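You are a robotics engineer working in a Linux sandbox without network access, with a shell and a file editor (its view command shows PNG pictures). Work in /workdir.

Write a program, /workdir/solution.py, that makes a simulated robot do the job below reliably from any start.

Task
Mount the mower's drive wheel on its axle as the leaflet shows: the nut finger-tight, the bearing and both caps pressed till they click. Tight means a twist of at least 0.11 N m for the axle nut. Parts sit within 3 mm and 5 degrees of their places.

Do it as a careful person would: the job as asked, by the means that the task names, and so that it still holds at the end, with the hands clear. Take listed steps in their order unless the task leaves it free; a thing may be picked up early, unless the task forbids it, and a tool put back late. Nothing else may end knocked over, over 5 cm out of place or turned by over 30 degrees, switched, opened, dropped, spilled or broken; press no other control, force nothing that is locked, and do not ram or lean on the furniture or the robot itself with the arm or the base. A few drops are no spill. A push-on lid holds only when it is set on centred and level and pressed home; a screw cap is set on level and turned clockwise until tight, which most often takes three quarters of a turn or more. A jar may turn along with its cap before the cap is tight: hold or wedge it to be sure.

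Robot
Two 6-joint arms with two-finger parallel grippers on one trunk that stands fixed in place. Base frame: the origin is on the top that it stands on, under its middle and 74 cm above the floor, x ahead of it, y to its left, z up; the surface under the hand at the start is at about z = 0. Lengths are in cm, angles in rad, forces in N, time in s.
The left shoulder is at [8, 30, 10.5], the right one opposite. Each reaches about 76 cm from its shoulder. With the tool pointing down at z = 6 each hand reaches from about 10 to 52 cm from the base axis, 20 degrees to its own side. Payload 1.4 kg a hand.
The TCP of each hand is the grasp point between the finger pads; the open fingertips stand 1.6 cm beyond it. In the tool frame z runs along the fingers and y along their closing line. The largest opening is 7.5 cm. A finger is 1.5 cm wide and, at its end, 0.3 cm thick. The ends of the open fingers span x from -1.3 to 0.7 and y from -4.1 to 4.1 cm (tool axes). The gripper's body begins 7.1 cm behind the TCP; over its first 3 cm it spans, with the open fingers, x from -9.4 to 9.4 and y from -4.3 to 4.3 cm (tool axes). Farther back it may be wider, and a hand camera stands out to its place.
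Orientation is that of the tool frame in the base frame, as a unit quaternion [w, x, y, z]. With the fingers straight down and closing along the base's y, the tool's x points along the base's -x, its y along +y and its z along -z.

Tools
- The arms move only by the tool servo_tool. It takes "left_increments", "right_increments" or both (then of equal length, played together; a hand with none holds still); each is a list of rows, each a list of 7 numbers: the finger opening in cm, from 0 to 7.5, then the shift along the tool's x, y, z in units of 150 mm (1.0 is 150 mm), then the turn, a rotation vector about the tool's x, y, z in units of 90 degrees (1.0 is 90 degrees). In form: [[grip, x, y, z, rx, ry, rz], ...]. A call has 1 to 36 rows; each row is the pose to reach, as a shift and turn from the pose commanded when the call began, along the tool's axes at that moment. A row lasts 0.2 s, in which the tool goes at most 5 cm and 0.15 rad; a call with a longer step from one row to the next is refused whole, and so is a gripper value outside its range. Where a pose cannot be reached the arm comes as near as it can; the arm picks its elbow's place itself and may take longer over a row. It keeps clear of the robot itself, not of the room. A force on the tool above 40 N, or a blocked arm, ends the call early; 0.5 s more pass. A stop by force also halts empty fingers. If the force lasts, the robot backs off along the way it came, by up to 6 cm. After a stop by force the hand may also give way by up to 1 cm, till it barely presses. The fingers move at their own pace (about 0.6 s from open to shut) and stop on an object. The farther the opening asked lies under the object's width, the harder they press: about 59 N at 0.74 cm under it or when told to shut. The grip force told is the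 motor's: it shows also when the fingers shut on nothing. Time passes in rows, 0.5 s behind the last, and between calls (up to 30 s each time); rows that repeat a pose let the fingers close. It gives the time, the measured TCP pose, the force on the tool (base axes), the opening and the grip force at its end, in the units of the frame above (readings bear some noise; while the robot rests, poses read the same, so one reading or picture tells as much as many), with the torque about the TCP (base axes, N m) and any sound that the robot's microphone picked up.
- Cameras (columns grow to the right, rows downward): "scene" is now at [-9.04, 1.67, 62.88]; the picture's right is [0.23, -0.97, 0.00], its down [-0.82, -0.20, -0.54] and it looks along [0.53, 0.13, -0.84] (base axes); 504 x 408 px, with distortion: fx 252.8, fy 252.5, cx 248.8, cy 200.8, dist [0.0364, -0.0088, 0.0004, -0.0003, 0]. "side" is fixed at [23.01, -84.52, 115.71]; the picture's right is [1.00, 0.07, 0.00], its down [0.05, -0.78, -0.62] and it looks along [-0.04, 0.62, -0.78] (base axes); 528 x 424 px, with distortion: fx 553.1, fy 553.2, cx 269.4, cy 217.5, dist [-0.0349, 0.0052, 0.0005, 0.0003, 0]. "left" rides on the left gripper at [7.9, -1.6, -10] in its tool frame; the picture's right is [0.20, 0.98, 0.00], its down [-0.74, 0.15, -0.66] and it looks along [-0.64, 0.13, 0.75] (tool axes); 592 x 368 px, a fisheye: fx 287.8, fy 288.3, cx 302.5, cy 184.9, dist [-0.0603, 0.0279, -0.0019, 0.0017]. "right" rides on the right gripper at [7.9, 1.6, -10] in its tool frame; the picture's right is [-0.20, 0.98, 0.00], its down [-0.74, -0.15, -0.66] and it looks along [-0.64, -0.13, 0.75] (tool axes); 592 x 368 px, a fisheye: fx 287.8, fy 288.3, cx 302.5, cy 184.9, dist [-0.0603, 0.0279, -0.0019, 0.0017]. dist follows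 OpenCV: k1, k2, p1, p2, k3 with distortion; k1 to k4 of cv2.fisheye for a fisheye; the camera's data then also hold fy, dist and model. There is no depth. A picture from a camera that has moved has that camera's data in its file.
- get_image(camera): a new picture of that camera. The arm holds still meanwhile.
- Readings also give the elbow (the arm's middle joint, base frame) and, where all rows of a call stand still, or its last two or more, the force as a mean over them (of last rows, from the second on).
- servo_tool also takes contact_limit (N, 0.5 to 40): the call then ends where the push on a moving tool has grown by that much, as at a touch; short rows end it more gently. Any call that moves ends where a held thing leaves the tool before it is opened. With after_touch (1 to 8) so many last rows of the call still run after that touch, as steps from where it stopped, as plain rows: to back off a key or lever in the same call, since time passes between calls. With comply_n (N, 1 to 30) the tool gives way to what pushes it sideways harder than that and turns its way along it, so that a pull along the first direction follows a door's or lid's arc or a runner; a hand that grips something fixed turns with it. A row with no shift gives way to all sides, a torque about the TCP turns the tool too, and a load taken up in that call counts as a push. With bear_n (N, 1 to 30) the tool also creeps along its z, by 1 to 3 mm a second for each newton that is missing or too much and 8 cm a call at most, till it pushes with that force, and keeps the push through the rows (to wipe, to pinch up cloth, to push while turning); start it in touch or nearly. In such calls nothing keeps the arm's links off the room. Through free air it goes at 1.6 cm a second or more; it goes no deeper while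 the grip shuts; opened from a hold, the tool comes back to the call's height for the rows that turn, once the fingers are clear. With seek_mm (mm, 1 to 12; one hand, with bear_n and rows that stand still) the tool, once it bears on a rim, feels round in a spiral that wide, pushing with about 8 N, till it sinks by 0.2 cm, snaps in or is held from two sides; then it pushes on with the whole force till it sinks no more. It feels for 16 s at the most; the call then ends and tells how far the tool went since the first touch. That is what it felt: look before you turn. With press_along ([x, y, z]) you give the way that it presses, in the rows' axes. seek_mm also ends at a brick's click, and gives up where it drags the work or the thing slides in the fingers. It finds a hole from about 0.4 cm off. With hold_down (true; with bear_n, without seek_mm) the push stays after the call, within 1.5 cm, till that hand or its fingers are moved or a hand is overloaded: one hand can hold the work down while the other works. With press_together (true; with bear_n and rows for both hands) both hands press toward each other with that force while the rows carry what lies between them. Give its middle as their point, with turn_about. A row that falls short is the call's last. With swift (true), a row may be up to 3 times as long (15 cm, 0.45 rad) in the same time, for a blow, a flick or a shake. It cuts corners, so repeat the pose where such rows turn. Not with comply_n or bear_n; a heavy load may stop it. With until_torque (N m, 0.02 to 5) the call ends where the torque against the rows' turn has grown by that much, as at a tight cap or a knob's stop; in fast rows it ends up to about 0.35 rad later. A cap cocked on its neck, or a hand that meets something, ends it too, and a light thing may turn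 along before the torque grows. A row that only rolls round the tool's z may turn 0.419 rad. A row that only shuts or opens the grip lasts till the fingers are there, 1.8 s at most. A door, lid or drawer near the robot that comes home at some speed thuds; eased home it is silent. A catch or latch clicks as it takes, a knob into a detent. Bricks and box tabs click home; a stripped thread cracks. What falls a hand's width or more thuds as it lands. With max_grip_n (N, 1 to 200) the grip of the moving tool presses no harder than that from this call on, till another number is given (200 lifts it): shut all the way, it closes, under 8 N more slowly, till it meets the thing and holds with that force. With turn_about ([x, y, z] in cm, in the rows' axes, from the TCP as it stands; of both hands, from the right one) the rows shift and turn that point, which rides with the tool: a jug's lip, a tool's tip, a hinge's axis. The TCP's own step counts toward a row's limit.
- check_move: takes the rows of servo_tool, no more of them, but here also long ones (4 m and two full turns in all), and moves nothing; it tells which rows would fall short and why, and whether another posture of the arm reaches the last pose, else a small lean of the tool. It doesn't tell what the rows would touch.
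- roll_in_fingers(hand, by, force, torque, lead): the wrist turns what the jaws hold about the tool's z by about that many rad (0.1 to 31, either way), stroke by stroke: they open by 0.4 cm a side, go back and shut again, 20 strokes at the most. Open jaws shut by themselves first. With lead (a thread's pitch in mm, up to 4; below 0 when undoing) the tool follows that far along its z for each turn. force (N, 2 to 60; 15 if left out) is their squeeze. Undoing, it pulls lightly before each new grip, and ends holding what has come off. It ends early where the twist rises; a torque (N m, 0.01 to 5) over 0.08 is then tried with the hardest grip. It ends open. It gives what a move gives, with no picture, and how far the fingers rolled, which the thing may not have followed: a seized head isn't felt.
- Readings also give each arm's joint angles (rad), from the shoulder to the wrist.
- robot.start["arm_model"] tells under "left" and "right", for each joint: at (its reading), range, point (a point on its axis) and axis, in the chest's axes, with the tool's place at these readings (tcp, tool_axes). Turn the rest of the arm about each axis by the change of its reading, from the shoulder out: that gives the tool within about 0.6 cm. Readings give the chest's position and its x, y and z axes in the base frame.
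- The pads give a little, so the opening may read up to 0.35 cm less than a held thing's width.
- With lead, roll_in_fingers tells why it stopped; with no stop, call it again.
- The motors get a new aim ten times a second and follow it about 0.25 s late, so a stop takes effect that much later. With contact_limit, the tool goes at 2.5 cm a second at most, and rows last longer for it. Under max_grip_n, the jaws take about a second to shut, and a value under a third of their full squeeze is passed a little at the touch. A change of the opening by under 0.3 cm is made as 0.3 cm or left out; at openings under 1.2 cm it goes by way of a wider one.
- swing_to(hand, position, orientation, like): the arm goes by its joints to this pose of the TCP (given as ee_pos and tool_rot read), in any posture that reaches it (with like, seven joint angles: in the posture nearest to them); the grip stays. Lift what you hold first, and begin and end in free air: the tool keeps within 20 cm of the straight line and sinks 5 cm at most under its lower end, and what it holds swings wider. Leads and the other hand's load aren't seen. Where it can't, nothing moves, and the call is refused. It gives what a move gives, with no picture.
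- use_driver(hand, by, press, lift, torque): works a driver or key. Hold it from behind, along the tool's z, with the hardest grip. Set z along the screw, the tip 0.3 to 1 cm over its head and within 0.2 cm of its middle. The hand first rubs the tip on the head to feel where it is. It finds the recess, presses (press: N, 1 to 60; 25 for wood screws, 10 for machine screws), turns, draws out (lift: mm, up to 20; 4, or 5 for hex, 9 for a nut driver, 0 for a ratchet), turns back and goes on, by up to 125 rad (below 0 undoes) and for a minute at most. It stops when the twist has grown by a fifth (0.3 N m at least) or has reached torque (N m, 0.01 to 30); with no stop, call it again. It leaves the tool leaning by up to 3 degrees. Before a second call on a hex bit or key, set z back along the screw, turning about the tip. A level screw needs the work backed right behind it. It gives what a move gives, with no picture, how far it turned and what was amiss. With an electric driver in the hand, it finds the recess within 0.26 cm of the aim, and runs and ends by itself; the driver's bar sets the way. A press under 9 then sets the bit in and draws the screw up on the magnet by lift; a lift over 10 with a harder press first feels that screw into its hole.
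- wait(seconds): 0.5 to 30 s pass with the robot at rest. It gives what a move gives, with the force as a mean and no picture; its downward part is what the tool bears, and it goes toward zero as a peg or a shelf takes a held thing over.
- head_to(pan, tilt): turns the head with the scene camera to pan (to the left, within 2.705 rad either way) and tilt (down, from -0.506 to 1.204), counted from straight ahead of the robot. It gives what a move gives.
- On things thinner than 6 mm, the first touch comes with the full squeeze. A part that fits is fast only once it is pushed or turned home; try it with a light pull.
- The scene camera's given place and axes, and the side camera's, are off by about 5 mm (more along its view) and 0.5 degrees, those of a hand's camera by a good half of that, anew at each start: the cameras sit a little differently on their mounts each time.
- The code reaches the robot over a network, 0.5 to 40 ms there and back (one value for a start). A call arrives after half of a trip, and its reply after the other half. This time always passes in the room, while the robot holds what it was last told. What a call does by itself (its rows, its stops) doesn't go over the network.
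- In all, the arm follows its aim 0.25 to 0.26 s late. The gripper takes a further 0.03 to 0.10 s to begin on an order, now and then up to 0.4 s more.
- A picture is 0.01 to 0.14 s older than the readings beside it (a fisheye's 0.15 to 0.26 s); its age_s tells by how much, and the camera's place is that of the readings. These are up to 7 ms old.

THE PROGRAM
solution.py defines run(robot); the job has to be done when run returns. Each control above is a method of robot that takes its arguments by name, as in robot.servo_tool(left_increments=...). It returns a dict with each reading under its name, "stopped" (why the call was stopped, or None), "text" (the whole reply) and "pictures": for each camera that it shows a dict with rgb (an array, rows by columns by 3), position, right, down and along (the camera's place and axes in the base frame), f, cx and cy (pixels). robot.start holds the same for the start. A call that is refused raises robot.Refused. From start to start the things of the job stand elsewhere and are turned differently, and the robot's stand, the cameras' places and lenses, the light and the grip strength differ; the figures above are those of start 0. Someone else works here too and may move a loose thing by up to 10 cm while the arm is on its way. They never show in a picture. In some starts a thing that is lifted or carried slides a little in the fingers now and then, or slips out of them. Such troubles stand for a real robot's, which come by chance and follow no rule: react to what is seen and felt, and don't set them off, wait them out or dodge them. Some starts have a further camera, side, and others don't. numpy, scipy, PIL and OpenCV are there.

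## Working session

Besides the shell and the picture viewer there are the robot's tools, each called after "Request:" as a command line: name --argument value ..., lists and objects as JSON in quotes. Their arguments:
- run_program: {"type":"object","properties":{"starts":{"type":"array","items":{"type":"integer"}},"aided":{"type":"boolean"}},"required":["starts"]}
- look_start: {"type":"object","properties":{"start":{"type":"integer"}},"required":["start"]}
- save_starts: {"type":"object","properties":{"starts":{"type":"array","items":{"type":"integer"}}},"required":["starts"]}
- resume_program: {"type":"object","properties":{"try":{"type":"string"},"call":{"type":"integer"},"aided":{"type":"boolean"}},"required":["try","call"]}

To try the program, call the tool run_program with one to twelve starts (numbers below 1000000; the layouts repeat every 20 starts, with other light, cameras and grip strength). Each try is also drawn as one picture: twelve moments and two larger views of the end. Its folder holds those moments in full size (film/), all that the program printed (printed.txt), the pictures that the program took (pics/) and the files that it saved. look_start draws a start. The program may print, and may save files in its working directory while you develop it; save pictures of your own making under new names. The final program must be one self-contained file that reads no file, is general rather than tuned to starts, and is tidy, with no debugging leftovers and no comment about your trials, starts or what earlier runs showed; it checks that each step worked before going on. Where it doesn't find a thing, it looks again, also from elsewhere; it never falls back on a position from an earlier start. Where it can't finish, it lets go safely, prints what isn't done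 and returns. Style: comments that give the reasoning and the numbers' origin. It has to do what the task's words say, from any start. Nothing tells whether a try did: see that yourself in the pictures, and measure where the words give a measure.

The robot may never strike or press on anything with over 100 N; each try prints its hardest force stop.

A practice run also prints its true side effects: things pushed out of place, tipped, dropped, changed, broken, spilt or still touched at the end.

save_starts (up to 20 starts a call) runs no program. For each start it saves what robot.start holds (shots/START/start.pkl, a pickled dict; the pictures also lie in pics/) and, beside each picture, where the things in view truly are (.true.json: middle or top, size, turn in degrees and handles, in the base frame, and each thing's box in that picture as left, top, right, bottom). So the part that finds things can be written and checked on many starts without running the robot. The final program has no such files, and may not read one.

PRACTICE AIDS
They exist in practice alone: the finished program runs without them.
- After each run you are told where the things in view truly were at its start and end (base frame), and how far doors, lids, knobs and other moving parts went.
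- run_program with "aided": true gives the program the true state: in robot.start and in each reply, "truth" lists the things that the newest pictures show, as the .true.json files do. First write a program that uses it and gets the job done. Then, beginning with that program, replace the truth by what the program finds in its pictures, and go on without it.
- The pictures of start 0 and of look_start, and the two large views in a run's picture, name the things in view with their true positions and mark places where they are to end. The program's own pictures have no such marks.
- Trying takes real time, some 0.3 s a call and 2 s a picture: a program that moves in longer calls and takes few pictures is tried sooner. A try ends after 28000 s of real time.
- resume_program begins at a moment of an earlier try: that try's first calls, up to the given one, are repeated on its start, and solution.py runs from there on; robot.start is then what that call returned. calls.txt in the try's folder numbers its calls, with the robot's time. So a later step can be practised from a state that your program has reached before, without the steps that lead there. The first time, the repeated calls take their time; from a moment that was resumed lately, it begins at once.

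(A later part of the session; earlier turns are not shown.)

```bash
cd /workdir && cat src/g_job.py
```

```text
# ---------------------------------------------------------------- the job

ATTEMPTS = 9                         # for each part
PITCH, NUT_TURNS = .15, 6            # the nut runs free for six turns, then stops hard
TIGHT = .33                          # N m as read: three times what is asked, as up to 0.1 of it is the wrist's friction


def cheapest(options, price):
    return options[np.unravel_index(price.argmin(), price.shape)]


def ranked(options, price, count=30):
    """The cheapest few that can be done at all, as (price, option)."""
    order = zip(*np.unravel_index(np.argsort(price, axis=None)[:count], price.shape))
    return [(price[i], options[i]) for i in order if np.isfinite(price[i])]


def strain(arm, poses, rises, heights, points):
    """A price for working at these tool poses and the given heights above them: joints near their ends, little room."""
    q, room = arm.reach(np.stack([raised(poses, rise) for rise in rises]))
    price = np.where(room.min(0) > .02, 1 / (room.min(0).clip(0) + .05) + 1.5 * np.abs(q[0, ..., 5]), np.inf)
    can = np.isfinite(price)
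    for margin, weight in ((0, 100), (.25, 100), (1., 12), (2.5, 1.5)):
        price[can] += weight * overlap(swollen(heights, margin), poses[can], points)
    return price


class Job(Bench):
    def __init__(self, robot):
        super().__init__(robot)
        self.nut_turns = NUT_TURNS       # those still to go
        self.ready = False               # whether the held part is gripped so that it can be mounted
        self.failed = []                 # tool poses of grips that did not work
        self.tries = 0                   # how often the present part has been set on
        self.done = set()

    def seat_strain(self, part, tools):
        return strain(self.main, tools, (0, AXLE_TOP + 1 - part.seat), self.heights(self.main, part), hand_points(part.opening - 1))

    # ---- fetching a part

    def grasps(self, arm, part, ahead=False):
        """The ways to grip a part (by lean and by turn) with the price of picking it up so."""
        leans = rad([0, 8, 16, 24, 32, 40, 48, -12, -24])[:, None]
        yaws = np.pi / 2 + np.arange(0, 2 * np.pi - .01, np.pi / 3 if part is NUT else np.pi / 12)      # the nut by its flats
        grasps = part.slant @ grasp_pose(part.tips, yaws, leans)
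        points = np.r_[hand_points(part.opening), np.linspace(TIP * UP, MOUNTS[arm.side][:3, 3], 12)]      # with the line of sight
        tools = self.places[part].pose @ grasps
        price = strain(arm, tools, (0, part.height - part.tips + 3), self.heights(arm, part, ahead), points)
        for tool in self.failed:
            price += 40 * (norm(twist(inv(tool) @ tools) * np.repeat([1, 5], 3), axis=-1) < 2.5)
        if part.tumbled:                 # gripped across its axis; from a tilt of 35 degrees each part drops upright
            price += 2.5 * (np.degrees(part.tilts(inv(grasps)).min(-1)) - 35).clip(0)
            price += 200 * (np.abs(grasps[..., :3, 1] @ part.lie[:3, 2]) - .15).clip(0)
        if part is SHIELD:               # its side hole is to show, not to lie behind the fingers or in their shadow
            price += 10 * ramp(np.abs(wrap(yaws)), rad(100), rad(60))
        return grasps, price + np.degrees(np.abs(leans)) / 3

    def leeway(self, part, at):
        """How much more room than the hand needs will be left at a place once shield and wheel overhang the board."""
        needs = {SHIELD: 0, WHEEL: SHIELD.radius, GEAR: SHIELD.radius + 3, PINION_CAP: SHIELD.radius + 3}
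        return norm(at - self.base.at[:2], axis=-1) - part.radius - needs.get(part.upright, WHEEL.radius + 5)

    def spare_places(self, arm, part):
        """Free patches of bench where the main arm can work with its fingers straight down, with their prices."""
        spots = lattice(42, 3)[:, :2] + self.main.foot
        distance = norm(spots - self.main.foot, axis=1)
        free = np.uint8(self.heights(arm, part) == 0) & cv2.dilate(np.uint8(self.bare), np.ones((3, 3))).repeat(2, 0).repeat(2, 1)
        room = CELL * cv2.distanceTransform(free, cv2.DIST_L2, 5)[cells(spots)] - part.radius
        good = (distance > 19) & (distance < 41) & (spots[:, 0] > 6 + part.radius) & (room > 1.2) & (self.leeway(part, spots) > 1)
        price = np.abs(distance - 27) / 2 + 1.5 * (6 - room).clip(0) + norm(spots - self.base.at[:2], axis=1) / 5
        if arm is self.main:             # the middle of the bench is kept free for handing over
            price += 5 * (np.abs(spots[:, 1]) < 14)
        else:
            good &= norm(spots - arm.foot, axis=1) < 48
        best = np.flatnonzero(good)[np.argsort(price[good])[:40]]
        return frame(np.c_[spots, 0 * distance][best]), price[best]

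    def options(self, part, arms, direct):
        """Ways to take a part, the best first: (price, grasp, arm, whether the grasp is fit for mounting).

        `direct` demands such a grasp or rules it out (None: as it suits)."""
        later = []
        if self.main in arms and direct is not False:
            grasps, price = self.grasps(self.main, part)
            placing = self.seat_strain(part, self.seat(part) @ grasps)
            placing -= np.nan_to_num(placing[:3].min(), posinf=0)
            # Only the shield must go on at one turn; the nut is turned with the fingers straight down.
            price = price + (placing if part is SHIELD else placing.min(1, keepdims=True))
            price[1 if part is NUT else 3:] = np.inf
            for option in ranked(grasps, price):
                if option[0] < 25:
                    yield *option, self.main, True
                else:
                    later.append((*option, self.main, True))
        for arm in [] if direct else arms:
            grasps, price = self.grasps(arm, part)
            spots, comfort = self.spare_places(arm, part)
            putting = strain(arm, spots[:, None, None] @ grasps[:, ::2], (0, 3), self.heights(arm, part), hand_points(part.opening))
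            price = price + (putting.min(2) + comfort[:, None]).min(0, initial=np.inf)[:, None]
            later += [(*option, arm, False) for option in ranked(grasps, price)]
        yield from sorted(later, key=lambda option: option[0])

    def choose(self, part, arms, direct):
        for price, grasp, arm, ready in self.options(part, [arm for arm in arms if arm.views], direct):
            self.use(arm)
            if arm.allowed(self.places[part].pose @ grasp):
                self.log('choose', part.name, round(price), arm.side, ready, 'lean', round(np.degrees(np.arccos(-grasp[2, 2].clip(-1, 1)))))  # DBG
                return arm, grasp, ready
        self.misses[part.upright].append(self.places.pop(part).at[:2])
        raise Trouble(f'the {part.name} lies out of reach')

    def take(self, part, direct=None):
        """Picks a part up with the hand that suits."""
        self.retrieve(part, direct)
        if self.main.load:
            return
        arm, grasp, _ = self.choose(part, self.arms, direct)
        arm.grip = part.opening
        rises = part.clearance + 2.3 + np.arange(7)
        views = raised(self.places[part].pose @ grasp, rises)
        price = strain(arm, views, [0], self.heights(arm, part), hand_points(arm.grip)) + 15 * rises
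        travel(arm, cheapest(views, price), self.heights(arm))
        if not self.sight(arm, arm.look(), part):
            cam = self.look_down(arm, self.places[part].at, 15)          # from there the fingers hide nothing of it
            if not (cam and self.sight(arm, cam, part)):
                raise Trouble(f'the turn of the {part.name} is not to be made out')
        _, grasp, self.ready = self.choose(part, [arm], direct)
        self.pick(arm, part, grasp)

    def retrieve(self, part, direct):
        """Finds a part. One that has fallen is looked at from three sides, and laid on the bench until it stands upright there."""
        for _ in range(5):               # from upside down it may take two turns
            if part not in self.dropped:
                return self.find(part)
            if part in self.places:
                self.dropped[part] = self.places.pop(part).pose[:3, 3]
            self.places = {known: place for known, place in self.places.items() if known is known.upright}
            at = self.dropped[part]
            arm = min((arm for arm in self.arms if arm.views), key=lambda arm: norm(at[:2] - arm.foot))
            if WHEEL in self.places and norm(self.places[WHEEL].at[:2] - at[:2]) < WHEEL.radius + 5:
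                if cam := self.look_down(arm, self.places[WHEEL].at, 15):        # it may lie in the wheel, where room is tight
                    self.sight(arm, cam, WHEEL)
            cams = [cam for yaw in rad([70, -70, 0]) if (cam := self.look_down(arm, at, 12 if part in TUMBLING else 15, yaw))]
            fits = cams and self.make_out_near(cams, part, at)
            if not fits:                 # it has rolled off, so its colour has to tell where
                self.misses[part].append(at[:2])
                for cam in cams:
                    self.search(cam)
                self.find(part)
                continue
            for cam, fit in zip(cams, fits): self.show(cam, f'lying {part.name} {fit.merit:.0f}', fit)  # DBG
            pose = max(fits, key=lambda fit: fit.merit).pose
            self.dropped[part] = pose[:3, 3]
            if pose[2, 2] > np.cos(rad(30 if part in TUMBLING else 4)) and pose[2, 3] < .8:
                self.places[part] = Place(*pose[:2, 3])
                del self.dropped[part]
                return
            # The wheel finds little room on the bench, so it goes straight to the axle if it can.
            self.right(arm, cams, Fallen(part, pose), direct if part is WHEEL else False)
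            if self.ready:
                return
        raise Trouble(f'the {part.name} does not stand upright yet')

    def right(self, arm, cams, fallen, direct):
        """Picks a fallen part up and, unless it can be mounted so, lays it down as near to upright as one grip allows."""
        self.places[fallen] = fallen.rests
        for cam in cams:
            self.refine(arm, arm.placed(cam), fallen)
        arm, grasp, self.ready = self.choose(fallen, self.arms, direct)
        self.pick(arm, fallen, grasp)
        if not self.ready:
            self.put_down(arm)

    def fetch(self, part):
        """Gets a part into the main hand, if need be by way of a spare place."""
        self.take(part)
        if not self.ready:
            self.put_down(self.busy)
            self.use(self.main)
            self.take(part, True)

    def make_room(self, part):
        """Lays a part farther off if it would be shut in where it lies."""
        if self.busy and self.busy.load:
            self.put_down(self.busy)
        self.retrieve(part, False)
        now, then = (min(self.grasps(arm, part, ahead)[1].min() for arm in self.arms) for ahead in (False, True))
        if self.leeway(part, self.places[part].at[:2]) < 0 or then > now + 15:
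            self.take(part, False)
            self.put_down(self.busy)

    def pick(self, arm, part, grasp):
        place, arm.grip = self.places[part], part.opening
        self.failed.append(place.pose @ grasp)
        travel(arm, raised(place.pose @ grasp, part.clearance + 1), self.heights(arm))
        arm.settle(raised(place.pose @ grasp, part.clearance), .2, 2)
        self.refine(arm, arm.look(), part)
        arm.settle(place.pose @ grasp, .1)
        arm.fingers(0, max_grip_n=200)
        arm.load, arm.hold = part, inv(arm.pose) @ place.pose
        self.see_load(arm, arm.look(), .2)
        del self.places[part], self.failed[:]
        for seen in self.sightings.values():
            seen[:] = [s for s in seen if norm(s[1] - place.at[:2]) > part.radius + 1]
        self.sightings[part.upright].clear()
        self.bare |= norm(GRID[..., :2] - place.at[:2], axis=-1) < part.radius + 1
        arm.lift(3)
        self.see_load(arm, arm.look())
        if part is not part.upright:
            arm.load, arm.hold = part.righted(arm.hold)

    def let_go(self, arm, rise):
        arm.fingers(arm.read('opening') + 1.3, max_grip_n=200)
        arm.load = None
        arm.lift(rise)

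    def put_down(self, arm):
        """Lays the held part on a spare place."""
        part, heights = arm.load, self.heights(arm)
        spots, price = self.spare_places(arm, part)
        targets = spun(spots[:, None], rad(np.arange(0, 360, 20)))
        room = np.maximum(heights, self.heights(arm, part, True))        # it is to be within reach later, too
        drag = flat(-(1.2 + part.radius) * part.tumbled, 0)
        ends = np.stack([targets, targets @ drag]) @ inv(arm.hold)
        price = price[:, None] + strain(arm, ends, (0, 3), room, hand_points(part.opening)).max(0)
        if part is SHIELD:               # turned about as it will be mounted
            price += 2 * np.abs(wrap(yaw_of(targets) - self.base.at[2]))
        target = next((T for _, T in ranked(targets, price) if arm.allowed(T @ inv(arm.hold))), None)
        if target is None:
            raise Trouble(f'there is no room to put the {part.name} down')
        travel(arm, raised(target @ inv(arm.hold), 2.5), heights)
        self.see_load(arm, arm.look())
        self.lower(arm, target, [1.3, .6], True)
        if part.tumbled:                 # let go on its edge, it would fall back; drawn along in a loose grip, it rolls upright
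            self.lower(arm, target, [.2])
            arm.fingers(0, max_grip_n=3)
            self.lower(arm, target, [-.6])
            self.lower(arm, target @ drag, [-.8])
        else:
            self.lower(arm, target, [-.3])
        pose = arm.pose @ arm.hold
        self.places[part.upright] = Place(*pose[:2, 3], yaw_of(pose))
        self.let_go(arm, part.height - part.tips + 2.5)

    # ---- setting a part on

    def lower(self, arm, seat, heights, steer=False):
        """Takes the held part down through these heights over a seat; gives the height that it got to."""
        for height in heights:
            goal = seat @ frame(height * UP) @ inv(arm.hold)
            arm.line(goal, .5, rest=1)
            self.log(f'  lower {height:.2f} at', np.round(twist(inv(seat) @ arm.pose @ arm.hold) * [1, 1, 1, 57.3, 57.3, 57.3], 2), 'F', arm.read('force'))  # DBG
            if self.height(arm, seat) > height + 1:      # it has met something; each cm more would add 15 N
                break
            if steer:
                arm.steer(arm.reach(goal)[0], .6)
        return self.height(arm, seat)

    def height(self, arm, seat):
        return (inv(seat) @ arm.pose @ arm.hold)[2, 3]

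    def hover(self, part):
        """Brings the held part over its seat, just clear of where it enters; gives that seat as the hand sees it."""
        arm, turn = self.main, 0.
        if part is not SHIELD:
            turns = rad(np.arange(0, 360, 10))
            tools = spun(self.seat(part), turns) @ inv(arm.hold)
            price = self.seat_strain(part, tools)
            if part is NUT:              # with the wrist wound back for a long first stroke
                price -= 4 * arm.roll(tools).clip(None, 1.8)
            turn = cheapest(turns, price)
        over = max(part.entry + 2.2, AXLE_TOP + 1 - part.seat if part in (WHEEL, HUB_CAP) else 0)
        travel(arm, raised(spun(self.seat(part), turn), over) @ inv(arm.hold), self.heights(arm))
        # Going down in short steps keeps the joints' friction one-sided, so that it can be steered out.
        for gaps in ([1.7, 1.25, .9], [.6, .35]):
            cam = arm.look()
            self.see_load(arm, cam)
            self.see_assembly(cam)
            seat = spun(self.seat(part), turn)
            self.lower(arm, seat, part.entry + np.array(gaps), True)
        return seat

    def slide_on(self, seat, entry, step):
        """Takes the held part past the height where it enters; gives the seat as it then proved to be.

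        The wrist is too soft to drag a part that sits on the rim, so it is lifted and tried a step aside."""
        arm = self.main
        for i, aside in enumerate(seat @ frame(np.r_[[0 * UP], ring(step, 0, 6)[[0, 3, 1, 4, 2, 5]]])):
            if i:
                self.lower(arm, aside, entry + np.array([.8, .55, .3]), True)
            if self.lower(arm, aside, [entry - .1, max(entry - 1.1, -.5)]) < entry - .5:
                return aside
        raise Trouble(f'the {arm.load.name} does not slide on')

    def wiggle(self, seat, aim, enough):
        """Lowers the held part; while it stays over `enough`, it is turned to and fro for hole or teeth to match."""
        arm = self.main
        for turn in rad([0, 3, 8, 8]):
            if turn:
                poses = spun(raised(seat, max(aim, self.height(arm, seat) - 1.2)), turn * np.array([1, 0, -1, 0]))
                arm.follow(arm.reach(poses @ inv(arm.hold))[0], .2, .02, rest=1)
                self.log(f'  wiggle {turn:.2f} at', np.round(twist(inv(seat) @ arm.pose @ arm.hold) * [1, 1, 1, 57.3, 57.3, 57.3], 2), 'F', arm.read('force'))  # DBG
            height = self.lower(arm, seat, np.arange(aim, max(self.height(arm, seat) - .5, aim + .1), 1.3)[::-1])
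            if height < enough:
                return
        raise Trouble(f'the {arm.load.name} stops {height:.1f} cm over its seat')

    def press(self):
        """Presses ever harder (the fits take 5 to 25 N) and tells whether it clicked."""
        arm = self.main
        for force in (10, 16, 22, 28, 34):
            if self.clicked:
                break
            arm.bear(force)
            self.log('  press', force, np.round(twist(arm.pose), 2), 'F', arm.read('force'), arm.read('torque'), 'clicks', int(self.clicked))  # DBG
        arm.bear(1)
        return self.clicked

    def set_on(self, part):
        """Puts the held part on its seat and lets go; the caps are pressed home in the same grip."""
        self.clicked &= part not in PUSH_FITS
        arm, seat = self.main, self.hover(part)
        if part.entry > .5 and part is not NUT:
            seat = self.slide_on(seat, part.entry, .33)
        else:                            # these enter too little to tell it by their height
            self.lower(arm, seat, part.entry + np.array([0, -.4, -.9]))
        if part is NUT:
            return self.start_nut(seat)
        if part in (SHIELD, WHEEL):      # under the thread their holes have only 0.05 cm of play
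            seat = self.slide_on(seat, part.entry - THREAD, .17)
        if part is SHIELD:               # its side hole has to pass over the shaft
            shaft = SHAFT_TOP - part.seat
            self.lower(arm, seat, shaft + np.array([1.5, .5, .2]), True)
            self.wiggle(seat, shaft - 1.1, shaft - .5)
        # The bearing is let go 0.6 cm early, where the fingertips meet the hub; it drops the rest.
        rest = .6 if part is BEARING else 0
        self.wiggle(seat, rest - .6, rest + .5)
        if part in (PINION_CAP, HUB_CAP) and not self.press() and self.tries < 3:
            raise Trouble(f'the {part.name} does not click')
        self.let_go(arm, max(AXLE_TOP - part.seat, part.height) - part.tips - rest + 1.5)

    def inspect(self, part):
        """Looks at the assembly from over the axle; gives the part's pose if it is on its seat, else None."""
        arm = self.main
        self.dropped.setdefault(part, self.seat(part)[:3, 3])
        cam = self.look_down(arm, self.base.at, 13.5)
        if cam is None:
            raise Trouble('there is no room for the hand over the axle')
        self.mounted.add(part)
        self.see_assembly(cam, part)
        pose = self.seat(part)
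        if part in (BEARING, NUT):       # these may still stand up to 1 cm high
            pose = scan(arm.placed(cam), pose, part.edges(cam.eye(pose)), np.outer(np.arange(0, 1.1, .04), UP))[1]
        fit = locate(arm.placed(cam), part, pose, .25, np.arange(0, part.repeat + .01, rad(5)) if part is not SHIELD else [0], give=.1)
        self.show(cam, 'seated ' + part.name, fit)  # DBG
        self.log('  seated', np.round(twist(inv(self.seat(part)) @ fit.pose) * [1, 1, 1, 57.3, 57.3, 57.3], 2))  # DBG
        if fit.share > SEATED:
            del self.dropped[part]
            return fit.pose
        self.mounted.remove(part)

    def press_top(self, part):
        """Presses a seated part home with the fingertips, which for the bearing stand astride the axle."""
        arm, seat = self.main, self.seat(part)
        grasps = grasp_pose(part.height, rad(np.arange(0, 360, 10)))
        arm.hold = inv(cheapest(grasps, self.seat_strain(part, seat @ grasps)))
        arm.grip = 1.9 if part is BEARING else 0.
        travel(arm, raised(seat, 3) @ inv(arm.hold), self.heights(arm))
        self.lower(arm, seat, [2.3, 1.8, 1.3, .9], True)
        self.lower(arm, seat, [.3, -.6])
        clicked = self.press()
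        arm.lift(3)
        if not clicked:
            raise Trouble(f'the {part.name} does not click')

    # ---- the nut

    def stroke(self, nut, start, end, pace=.12, **options):
        """Turns the hand about the nut's axis, clockwise from above for growing angles."""
        arm = self.main
        q, room = arm.reach(spun(nut, -np.linspace(start, end, 13)) @ inv(arm.hold))
        if room.min() < 0:
            raise Trouble('the wrist cannot turn so far')
        arm.follow(q, turn=pace, rest=1, **options)
        self.log(f'  stroke {np.degrees(start):.0f} {np.degrees(end):.0f}', np.round(twist(inv(nut) @ arm.pose @ arm.hold) * [1, 1, 1, 57.3, 57.3, 57.3], 2), arm.read('force'), arm.read('torque'), arm.read('opening'), 'j5', np.round(arm.angles[5], 2), np.round((arm.aim - arm.angles)[5] * 1e3))  # DBG

    def start_nut(self, seat):
        """Gives the nut half a turn under a light push, and lets go once a light pull shows that it has caught."""
        arm = self.main
        nut = raised(seat, self.height(arm, seat))
        self.stroke(raised(nut, -.5), 0, np.pi)
        nut = spun(nut, -np.pi)
        if self.lower(arm, nut, [1.2]) > .45:
            raise Trouble('the axle nut has not caught its thread')
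        self.lower(arm, nut, [0])
        self.let_go(arm, 2.5)
        self.nut_turns = NUT_TURNS - .5

    def tighten(self, seen):
        """Runs the nut down in strokes of a third of a turn, then draws it up by its torque."""
        arm, sweep, angle = self.main, rad(120), 0.
        arm.hold = inv(grasp_pose(NUT.tips, np.pi / 2))
        flats = spun(self.seat(NUT), yaw_of(inv(self.seat(NUT)) @ seen) + rad(np.arange(0, 360, 60)))
        seat = cheapest(flats, np.abs(arm.roll(flats @ inv(arm.hold)) - sweep / 2))
        nut = raised(seat, PITCH * max(self.nut_turns, 0))
        arm.grip = 3.3
        travel(arm, raised(nut, 2.5) @ inv(arm.hold), self.heights(arm))
        self.lower(arm, nut, [1.5, .7, 0], True)
        for _ in range(5 * NUT_TURNS):
            arm.fingers(0)
            if abs(arm.read('opening') - NUT.width) > .4:
                raise Trouble('the axle nut is not between the fingers')
            try:                         # the arm halts 0.25 s late, so the last turns go slowly
                self.stroke(raised(nut, -.15), angle, sweep, .12 if self.nut_turns > 1.9 else .03, until_torque=.15)
            except Trouble:
                if self.draw_up():
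                    return self.let_go(arm, 3)
                angle = min(-yaw_of(inv(nut) @ arm.pose @ arm.hold), sweep)
                continue
            self.nut_turns, angle = self.nut_turns - 1 / 3, 0.
            nut = raised(seat, PITCH * max(self.nut_turns, 0))
            arm.fingers(3.3)
            self.stroke(nut, sweep, 0)
            arm.steer(arm.reach(nut @ inv(arm.hold))[0], .4)
        raise Trouble('the axle nut does not come tight')

    def draw_up(self):
        """Turns the gripped nut on in small steps, each worth 0.1 N m on a tight nut; tells whether it got tight."""
        arm = self.main
        here, arm.lag = arm.pose, np.zeros(6)
        for angle in np.arange(2, 16) * .012:
            arm.follow([arm.reach(spun(here, angle))[0]], rest=3)
            self.log('  draw', round(angle, 3), arm.read('torque'), arm.read('opening'), np.round((arm.aim - arm.angles)[5] * 1e3))  # DBG
            if arm.read('torque')[2] > TIGHT and abs(arm.read('opening') - NUT.width) < .4:
                arm.follow([arm.angles], rest=1)
                return True
        return False

    # ---- the steps in their order

    def recover(self):
        """Gets the working hand free after a mishap, keeping a part only if it is well gripped."""
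        arm = self.busy
        if arm is None:
            return
        arm.follow([arm.angles - arm.lag], rest=1)
        if not arm.holds:
            if arm.load:
                self.dropped[arm.load.upright] = (arm.pose @ arm.hold)[:3, 3]
            arm.load = None
            arm.fingers(max(arm.read('opening') + 1.3, 3))
        pose = arm.pose
        lowest = (pose @ arm.hold)[2, 3] if arm.load else pose[2, 3] - TIP
        at_axle = self.base and norm(pose[:2, 3] - self.base.at[:2]) < 7
        arm.lift(np.clip((AXLE_TOP + 1 if at_axle or not arm.load else 4) - lowest, .5, 8))

    def persist(self, step, part):
        """Repeats a step until it works. Each attempt begins from how things stand after the last."""
        self.tries = 0
        for attempt in range(ATTEMPTS):
            try:
                if attempt:
                    self.recover()
                return step(part)
            except Trouble as trouble:
                print('Trouble:', trouble)
                self.log('TROUBLE', part.name, trouble)  # DBG
        raise Trouble(f'no attempt with the {part.name} worked')

    def mount(self, part):
        """One step of the leaflet."""
        if self.busy and self.busy.load and not self.ready:
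            self.put_down(self.busy)
        may_be_on = (self.tries or part in self.mounted) and not self.main.load and part not in self.places
        pose = self.inspect(part) if may_be_on else None
        if pose is None:
            if not self.main.load:
                self.fetch(part)
            if part is WHEEL and not self.clicked:       # a wheel that falls on the shield can lever the pinion cap loose
                self.done.discard(PINION_CAP)
                self.put_down(self.main)
                self.persist(self.mount, PINION_CAP)
                self.fetch(part)
            self.tries += 1
            self.ready = self.tries % 2 == 1             # after two tries in one grip it is gripped anew
            self.set_on(part)
            pose = self.inspect(part)
        if pose is None:
            raise Trouble(f'the {part.name} is not on its seat')
        if part is NUT:
            self.tighten(pose)
        elif part in PUSH_FITS and not self.clicked:
            self.press_top(part)
        self.done.add(part)

    def withdraw(self):
        """Leaves the hands empty and clear of the work."""
        self.recover()
        if self.busy and self.busy.load:
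            self.put_down(self.busy)
        if self.busy:
            self.park(self.busy)


def run(robot):
    job = Job(robot)
    try:
        job.survey()
        job.save('surveyed')  # DBG
        for part in (WHEEL, GEAR, PINION_CAP, BEARING, NUT, HUB_CAP):        # the wheel is tall enough to be in a hand's way
            job.persist(job.make_room, part)
        for part in PARTS:
            job.save('before_' + part.name.replace(' ', '_'))  # DBG
            job.persist(job.mount, part)
    except Trouble as trouble:
        print('Stopped:', trouble)
    try:
        job.withdraw()
    except Trouble as trouble:
        print('The hands could not be put away:', trouble)
    left = [part.name for part in PARTS if part not in job.done]
    print('Not mounted: ' + ', '.join(left) if left else 'The drive wheel is mounted.')
```

```bash
cd /workdir && cat src/f_bench.py
```

```text
# ---------------------------------------------------------------- what is on the bench

LOOSE = np.r_[[1.] * 3, [rad(3)] * 3]            # how far a fit may move a thing that is only roughly known
SURE = np.r_[[.15] * 3, [rad(.4)] * 3]           # ... and one that is known from the calibrated arm
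CONVINCING = .72                                 # likeness in colour that the leaflet's pictures of the parts do not reach
MERIT = 9                                        # see Fit: fallen parts score 12 and more, other things mostly under 6
FITS = .55                                       # share of edges that a true fit has; on bare wood it is 0.2
SEATED = .65                                     # ... on a seat: over 0.7 with the part, under 0.6 without


def outward(arm, bearing, radius, z, turn=np.eye(4)):
    """A tool pose this far out from the arm's foot, with the least lean that reaches it, or None."""
    T = flat(*arm.foot, bearing) @ frame((radius, 0, z)) @ turn @ DOWN
    poses = leaned(T, np.array(bearing), rad(np.arange(0, 60, 4)))
    reached = arm.reach(poses)[1] > .06
    return poses[reached.argmax()] if reached.any() else None


def locate(cam, part, pose, reach, turns=(0,), heights=(0,), give=.3):
    """Fits a part that stands level within `reach` of a pose, turned and raised by about one of these amounts."""
    pose = scan(cam, pose, part.edges(cam.eye(pose)), lattice(reach, max(.07, reach / 30), heights))[1]
    tries = [scan(cam, T, part.edges(cam.eye(T)), lattice(.21, .07)) for T in spun(pose, np.array(turns))]
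    return Fit(cam, part.edges, max(tries, key=lambda t: t[0])[1], np.r_[[give] * 3, rad([.5, .5, 4 if part.repeat else .01])])


def side_hole(cam, pose):
    """The shield's pose, turned so that its hole for the drive shaft lies where the wood shows through; None if it is hidden.

    Ratios of colour tell that even in the hand's shadow: the hole scores over 0.16, the bare disc under 0.05."""
    poses = spun(pose, rad(np.arange(360))) @ flat(SHAFT_X, 0)
    warmth = np.log(cv2.GaussianBlur(cam.rgb, (0, 0), 1) + 4) @ np.float32([1.2, 0, -.8])
    inner, outer = (cam.project(put(poses, points)) for points in (np.r_[ring(.2, .2, 6), ring(.45, .2, 12)], ring(1., .2, 18)))
    score = np.percentile(sample(warmth, inner), 30, 1) - np.percentile(sample(warmth, outer), 70, 1)
    score *= cam.sees(inner).mean(1) > .7
    return poses[score.argmax()] @ flat(-SHAFT_X, 0) if score.max() > .1 else None


class Bench:
    """The robot with what it knows of the bench: the base, the parts and the room to move."""

    def __init__(self, robot):
        self.robot, self.reply = robot, robot.start
        self.clicked = False             # whether the newest push fit is home
        self.arms = [Arm(self, side, robot.start) for side in ('left', 'right')]
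        self.main = self.busy = None     # the arm that mounts; the arm that is not parked
        self.base = None
        self.last_look = None            # the main arm's angles, and the base's pose before its camera then
        self.places, self.mounted = {}, set()                # where the loose parts lie; those that are on their seats
        self.dropped = {}                                    # those that may lie any way up, and near where
        self.sightings = {part: [] for part in PARTS}        # (likeness, place) from all pictures
        self.misses = {part: [] for part in PARTS}           # places where a close look did not find it
        self.overview, self.movables = [], []                # the head's first pictures and the parts in them
        self.clutter = np.zeros(MAP_SHAPE, np.float32)
        self.bare = np.zeros(GRID.shape[:2], bool)           # where wood has been seen

    def call(self, name, **arguments):
        try:
            reply = getattr(self.robot, name)(**arguments)
        except self.robot.Refused as refusal:
            raise Trouble(f'{name} was refused: {refusal}') from None
        if 'left_ee_pos' in reply:
            self.reply = reply
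        self.note(name, arguments, reply)  # DBG
        for sound in re.findall('snap|pop', str(reply.get('heard'))):        # a push fit snaps in and pops out
            self.clicked = sound == 'snap'
        return reply

    def seat(self, part):
        """Where a part belongs. Counting from the last close look takes out the arm's error thereabouts."""
        base = self.main.camera_pose(self.last_look[0]) @ self.last_look[1] if self.last_look else self.base.pose
        return base @ part.place

    def fixtures(self):
        """Bodies of the low, fixed things: the feet of pole and arms, the base and what is mounted on it."""
        bodies = [np.r_[ring(6, 0), ring(5, 2)]] + [box((-4.7, 4.7), (-10.5, 10.5), (0, .5)) + (*arm.foot, 0) for arm in self.arms]
        if self.base:
            bodies += [put(self.base.pose, body) for body in (
                box(BOARD_X, BOARD_Y, (0, BOARD_TOP)), np.r_[ring(.6, 0), ring(.6, AXLE_TOP)],
                ring(.6, SHAFT_TOP) + (SHAFT_X, 0, 0), ring(1.6, BOARD_TOP + 1.6) + (3.4, -11.3, 0))]    # the last: the lever's knob
        return bodies + [body for part in self.mounted for body in part.bodies(self.base.pose @ part.place)]

    def heights(self, arm, without=None, ahead=False):
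        """The height map of all that this arm has to keep clear of: now, or `ahead` when that part's turn has come."""
        other, = (a for a in self.arms if a is not arm)
        bodies = other.bodies()[:3 if other is self.busy else None]                # a busy arm will be parked first
        bodies += [ring(5, 15) + (*arm.foot, 0), box((-16, 0), (-2, 2), [50])]     # the arm's own foot and the pole
        poses = {part: place.pose for part, place in self.places.items() if part is not without}
        if ahead:
            poses.update({part: self.base.pose @ part.place for part in PARTS[:PARTS.index(without.upright)]})
        bodies += [body for part, pose in poses.items() for body in part.bodies(pose)]
        return np.maximum(self.clutter, relief(self.fixtures() + bodies))

    def park(self, arm):
        """Draws an arm in and turns it as far to its own side as the room allows."""
        heights, points = self.heights(arm), hand_points(arm.grip)
        poses = np.array([outward(arm, np.sign(arm.foot[1]) * rad(a), 20, 15) for a in range(75, -1, -15)])
        travel(arm, poses[(overlap(swollen(heights, 3.5), poses, points) + np.arange(6) / 10).argmin()], heights)
        self.busy = None

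    def use(self, arm):
        """Gives one arm the bench: the other stands aside."""
        if self.busy not in (arm, None):
            self.park(self.busy)
        self.busy = arm

    # ---- finding things

    def look_around(self):
        for pan in (0, .8, -.8):
            self.call('head_to', pan=pan, tilt=.95)
            cam = Camera(self.call('get_image', camera='scene')['pictures']['scene'])
            cam.hide(body for arm in self.arms for body in arm.bodies(.7))
            self.record(None, cam)  # DBG
            yield cam

    def look_down(self, arm, at, z, yaw=0.):
        """A picture from the open hand over a place, from this height or as much more as the room demands; None if out of reach."""
        self.use(arm)
        arm.grip, heights = 7.5, self.heights(arm)
        goals = [outward(arm, arm.bearing(at), max(norm(at[:2] - arm.foot), 17), z + rise, flat(0, 0, yaw)) for rise in (0, 3, 6)]
        for margin in (1.5, .25):
            for goal in goals:
                if goal is not None and overlap(swollen(heights, margin), goal, hand_points(7.5)) == 0:
                    travel(arm, goal, heights)
                    return arm.look()

    def look_everywhere(self):
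        """Pictures from ever more places: from the hand as it is, from the head, then from both hands all round."""
        if self.busy:
            yield self.busy.look()
            self.park(self.busy)
        yield from self.look_around()
        for arm in self.arms:
            heights = self.heights(arm)
            for bearing in np.sign(arm.foot[1]) * rad([60, 30, 0, -35, -70, -105]):
                goal = outward(arm, bearing, 20, 16)
                if goal is not None and overlap(swollen(heights, 2), goal, hand_points(7.5)) == 0:
                    self.use(arm)
                    arm.grip = 7.5
                    travel(arm, goal, self.heights(arm))
                    yield arm.look()
        if self.busy:
            self.park(self.busy)
        yield from self.look_around()

    def search(self, cam):
        """Notes whatever looks like a part in a picture."""
        plan = Plan(cam, self.fixtures())
        self.bare |= plan.wood
        for part in PARTS:
            if part not in self.mounted:
                self.sightings[part] += [(likeness, at) for likeness, at in plan.spots(part)
                                         if min(norm(at - arm.foot) for arm in self.arms) < 64]
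        return plan

    def best_guess(self, part):
        """The likeliest sighting; one that another part fits better or that was tried in vain counts less."""
        def worth(likeness, at):
            rivals = {other for other in PARTS if other is not part and other not in self.mounted
                      for l, p in self.sightings[other] if l > likeness and norm(p - at) < 1.5}
            taken = any(norm(self.places[other].at[:2] - at) < 2 for other in rivals if other in self.places)
            return likeness * (.5 if taken else .8 if rivals else 1) * .5 ** sum(norm(p - at) < 2 for p in self.misses[part])
        return max(((worth(*s), s[1]) for s in self.sightings[part]), key=lambda s: s[0], default=(0, None))

    def unmap(self, *parts):
        """Takes parts off the map of clutter, as they are known by their places."""
        self.movables += [body for part in parts for body in part.bodies(self.places[part].pose, 1.)]
        self.clutter = map_clutter(self.overview, self.fixtures() + self.movables)

    def find(self, part):
        """Settles on a place for a part. A weak sighting will do only after a look from everywhere."""
        if part in self.places:
            return
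        pictures = self.look_everywhere()
        while self.best_guess(part)[0] < CONVINCING and (cam := next(pictures, None)):
            self.search(cam)
        worth, at = self.best_guess(part)
        if worth < .05:
            raise Trouble(f'the {part.name} is nowhere to be seen')
        self.log('believe', part.name, np.round(at, 1), round(worth, 2))  # DBG
        self.places[part] = Place(*at)
        if worth > CONVINCING:           # else it may be something taller, and stays on the map until it is seen close up
            self.unmap(part)

    def make_out_near(self, cams, part, at):
        """The fits of a dropped part near a place, or None. What another part or the axle explains does not count."""
        others = [place.at[:2] for place in self.places.values()] + [self.base.at[:2]] * (part in (GEAR, BEARING))
        supports = relief(self.fixtures() + [body for other, place in self.places.items() for body in other.bodies(place.pose)])
        ways = [make_out(cams, part, spot, supports) for spot in (likely_spots(cams, part, at, supports) if part in TUMBLING else [at])]
        for w in ways: self.log('  candidate', np.round(w[0].pose[:3, 3], 1), round(merit(w), 1), np.round([f.share for f in w], 2))  # DBG
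        return max((fits for fits in ways if merit(fits) > MERIT and all(norm(fits[0].pose[:2, 3] - p) > 1.5 for p in others)),
                   key=merit, default=None)

    def take_stock(self):
        guesses = {part: self.best_guess(part) for part in PARTS if part not in self.places}
        found = {part: Place(*at) for part, (worth, at) in guesses.items() if worth > CONVINCING}
        self.log('believe', {p.name: (np.round(g[1], 1).tolist(), round(float(g[0]), 2)) for p, g in guesses.items() if p in found})  # DBG
        self.places.update(found)
        self.unmap(*found)

    def survey(self):
        """Maps the bench with the arms in two postures, finds the base, and calibrates both arms on it."""
        self.overview, views = [self.search(cam) for cam in self.look_around()], []
        self.take_stock()
        for arm in self.arms:            # each arm hides its own corner from the head, so it looks there before it parks
            side = np.sign(arm.foot[1])
            travel(arm, outward(arm, side * rad(-15), 20, 16, flat(0, 0, side * rad(70))), self.heights(arm))
            views.append((arm, arm.look()))
            self.search(views[-1][1])
            self.take_stock()
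            self.park(arm)
        self.overview += [self.search(cam) for cam in self.look_around()]
        for cam in chain([self.overview[i].cam for i in (3, 4, 5, 0, 1, 2)], self.look_everywhere()):
            fit = Plan(cam).board()
            if fit and fit.share > .7 and fit.seen > .7:
                break
        else:
            raise Trouble('the base with the axle is nowhere to be seen')
        self.show(cam, 'board', fit)  # DBG
        # From here on all places are counted as this picture has them.
        self.base = Place(*fit.pose[:2, 3], yaw_of(fit.pose), spread=(.05, .05, rad(1), .01))
        self.take_stock()
        other, self.main = sorted(self.arms, key=lambda arm: -norm(arm.foot - self.base.at[:2]))
        views += self.measure_arm(other, Place(*self.base.at, spread=self.base.spread))
        views += self.measure_arm(self.main, self.base)
        # With the base masked out and the arms calibrated, all pictures are gone through once more.
        self.sightings, self.places, self.movables = {part: [] for part in PARTS}, {}, []
        self.overview = [self.search(plan.cam) for plan in self.overview]
        for arm, cam in views:
            self.search(arm.placed(cam))
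        self.take_stock()

    # ---- close looks

    def measure_arm(self, arm, base):
        """Looks at the base from several sides to learn how the arm differs from its readings; gives the pictures."""
        self.use(arm)
        heights, cams, axle = self.heights(arm), [], base.pose[:3, 3]
        distance = norm(axle[:2] - arm.foot)
        for back, aside, z, yaw, lean, tip in ((0, 0, 15, 0, 0, 0), (5, 0, 20, 0, 25, 0), (0, 5, 14, -20, 0, 12),
                                               (0, 0, 13.5, -70, 0, 0), (10, 0, 12, 0, 0, 0), (0, 0, 13.5, 70, 0, 0)):
            turn = frame((0, aside, 0), rad([-tip, -lean, 0])) @ flat(0, 0, rad(yaw) * (1 if distance < 42 else .5))
            goal = outward(arm, arm.bearing(axle), max(min(distance, 38) - back, 17), z, turn)
            if goal is None or overlap(swollen(heights, 1.5), goal, hand_points(7.5)) > 0:
                continue
            travel(arm, goal, heights)
            cam = arm.look()
            cams.append(cam)
            wide = not arm.views
            # An error of place shifts the base along the bench, one of angle (up to 9 degrees at first) across the view.
            view = axle - cam.pose[:3, 3]
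            across = lattice(.16 if wide else .05, .007) @ np.linalg.svd(view[None])[2][::-1] * norm(view)
            shifts = np.r_[lattice(5. if wide else 1.6, .2), across]
            tries = [scan(cam, base.pose @ flat(0, 0, yaw), base_edges(cam.eye(base.pose)), shifts, 2)
                     for yaw in rad([-9, -6, -3, 0, 3, 6, 9] if wide else [-1.5, 1.5])]
            fit = Fit(cam, base_edges, max(tries, key=lambda t: t[0])[1], LOOSE, (8, 6, 4, 3, 2, 1.5))
            self.show(cam, 'base', fit)  # DBG
            if fit.share > .68 and fit.seen > .4:
                arm.learn(cam, fit, base)
                self.see_fingers(arm, cam)
                arm.calibrate()
        if arm is self.main and not arm.views:
            raise Trouble('the hand camera does not make out the base')
        return [(arm, cam) for cam in cams]

    def see_fingers(self, arm, cam):
        """The fingers' outline tells how the camera really sits on its mount."""
        cam.hidden[:] = 0
        model = finger_edges(cam.opening)
        start = scan(cam, cam.tool, model, lattice(.7, .05, (-.5, -.25, 0, .25, .5)))[1]
        fit = Fit(cam, lambda eye: model, start, np.r_[[.3] * 3, [rad(.1)] * 3])
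        self.show(cam, 'fingers', fit)  # DBG
        if fit.share > .65:
            arm.learn(cam, fit, None)

    def sight(self, arm, cam, part):
        """Checks that a loose part lies under the hand and measures it anew; tells whether its turn was made out."""
        heights = np.arange(-.8, 1.3, .4) if part.radius > 5 else [0]          # a wide part shows an error of height, too
        fit = locate(cam, part, self.places[part].pose, 2.3 + part.radius / 4, np.arange(0, part.repeat + .01, rad(5)), heights)
        self.confirm(cam, part, fit)
        if part is SHIELD:
            pose = side_hole(cam, fit.pose)
            if pose is None:
                return False
            fit = locate(cam, part, pose, .07)
            self.show(cam, 'turned', fit)  # DBG
        place = self.places[part] = Place(*fit.pose[:2, 3], yaw_of(fit.pose))
        if self.clutter[cells(place.at)]:
            self.unmap(part)
        arm.learn(cam, fit, place)
        arm.calibrate()
        return True

    def refine(self, arm, cam, part):
        """Corrects a part's place by one more picture. A fallen part's model is rough, so it may miss in one."""
        fit = locate(cam, part, self.places[part].pose, .5 if part is part.upright else .9)
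        if part is part.upright:
            self.confirm(cam, part, fit)
        else: self.show(cam, part.name, fit)  # DBG
        if fit.share > FITS:
            arm.learn(cam, fit, self.places[part])
            arm.calibrate()

    def confirm(self, cam, part, fit):
        self.show(cam, part.name, fit)  # DBG
        if fit.share < FITS or fit.seen < .4:
            self.misses[part].append(self.places.pop(part).at[:2])
            self.search(cam)
            raise Trouble(f'the {part.name} is not where it was seen')

    def see_load(self, arm, cam, sideways=.05):
        """Where the part really sits in the fingers: it may have slid, most likely downward."""
        part, pose = arm.load, cam.tool @ arm.hold
        if not arm.holds:
            raise Trouble(f"the {part.name} is not gripped: the opening is {arm.read('opening')} cm")
        spread = np.r_[sideways, sideways, .15, rad([1, 1, 3 if part.repeat else .01])]
        slid = scan(cam, pose, part.edges(cam.eye(pose)), np.outer(np.arange(-.8, .2, .04), UP))[1]
        fit = max((Fit(cam, part.edges, start, spread) for start in (pose, slid)), key=lambda fit: fit.share)
        self.log('  load moved', np.round(twist(inv(pose) @ fit.pose) * [1, 1, 1, 57.3, 57.3, 57.3], 2), 'opening', cam.opening)  # DBG
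        self.show(cam, 'held ' + part.name, fit)  # DBG
        if fit.share > .4:
            arm.hold = inv(cam.tool) @ fit.pose

    def see_assembly(self, cam, doubtful=None):
        """Learns from a picture how the base (or the wheel that covers it) really stands before the main hand."""
        arm = self.main
        if arm.load:
            cam.hide(arm.load.bodies(cam.tool @ arm.hold, .1))
        place, edges, above = np.eye(4), base_edges, PARTS
        if WHEEL in self.mounted and WHEEL is not doubtful:
            place, edges, above = WHEEL.place, WHEEL.edges, [BEARING, NUT, HUB_CAP]
            cam.hide([put(self.base.pose, np.r_[ring(.7, AXLE_TOP - 2), ring(.7, AXLE_TOP)])])
        cam.hide(body for part in above if part in self.mounted for body in part.bodies(self.seat(part), .15))
        fit = Fit(cam, edges, self.base.pose @ place, SURE, (6, 4, 3, 2, 1.5))
        self.log('  seat moved', np.round(twist(inv(self.base.pose @ place) @ fit.pose) * [1, 1, 1, 57.3, 57.3, 57.3], 2), fit.agree.sum())  # DBG
        self.show(cam, 'seat', fit)  # DBG
        if fit.share > .5 and fit.agree.sum() > 25:
            self.last_look = cam.angles, inv(cam.pose) @ fit.pose @ inv(place)
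```

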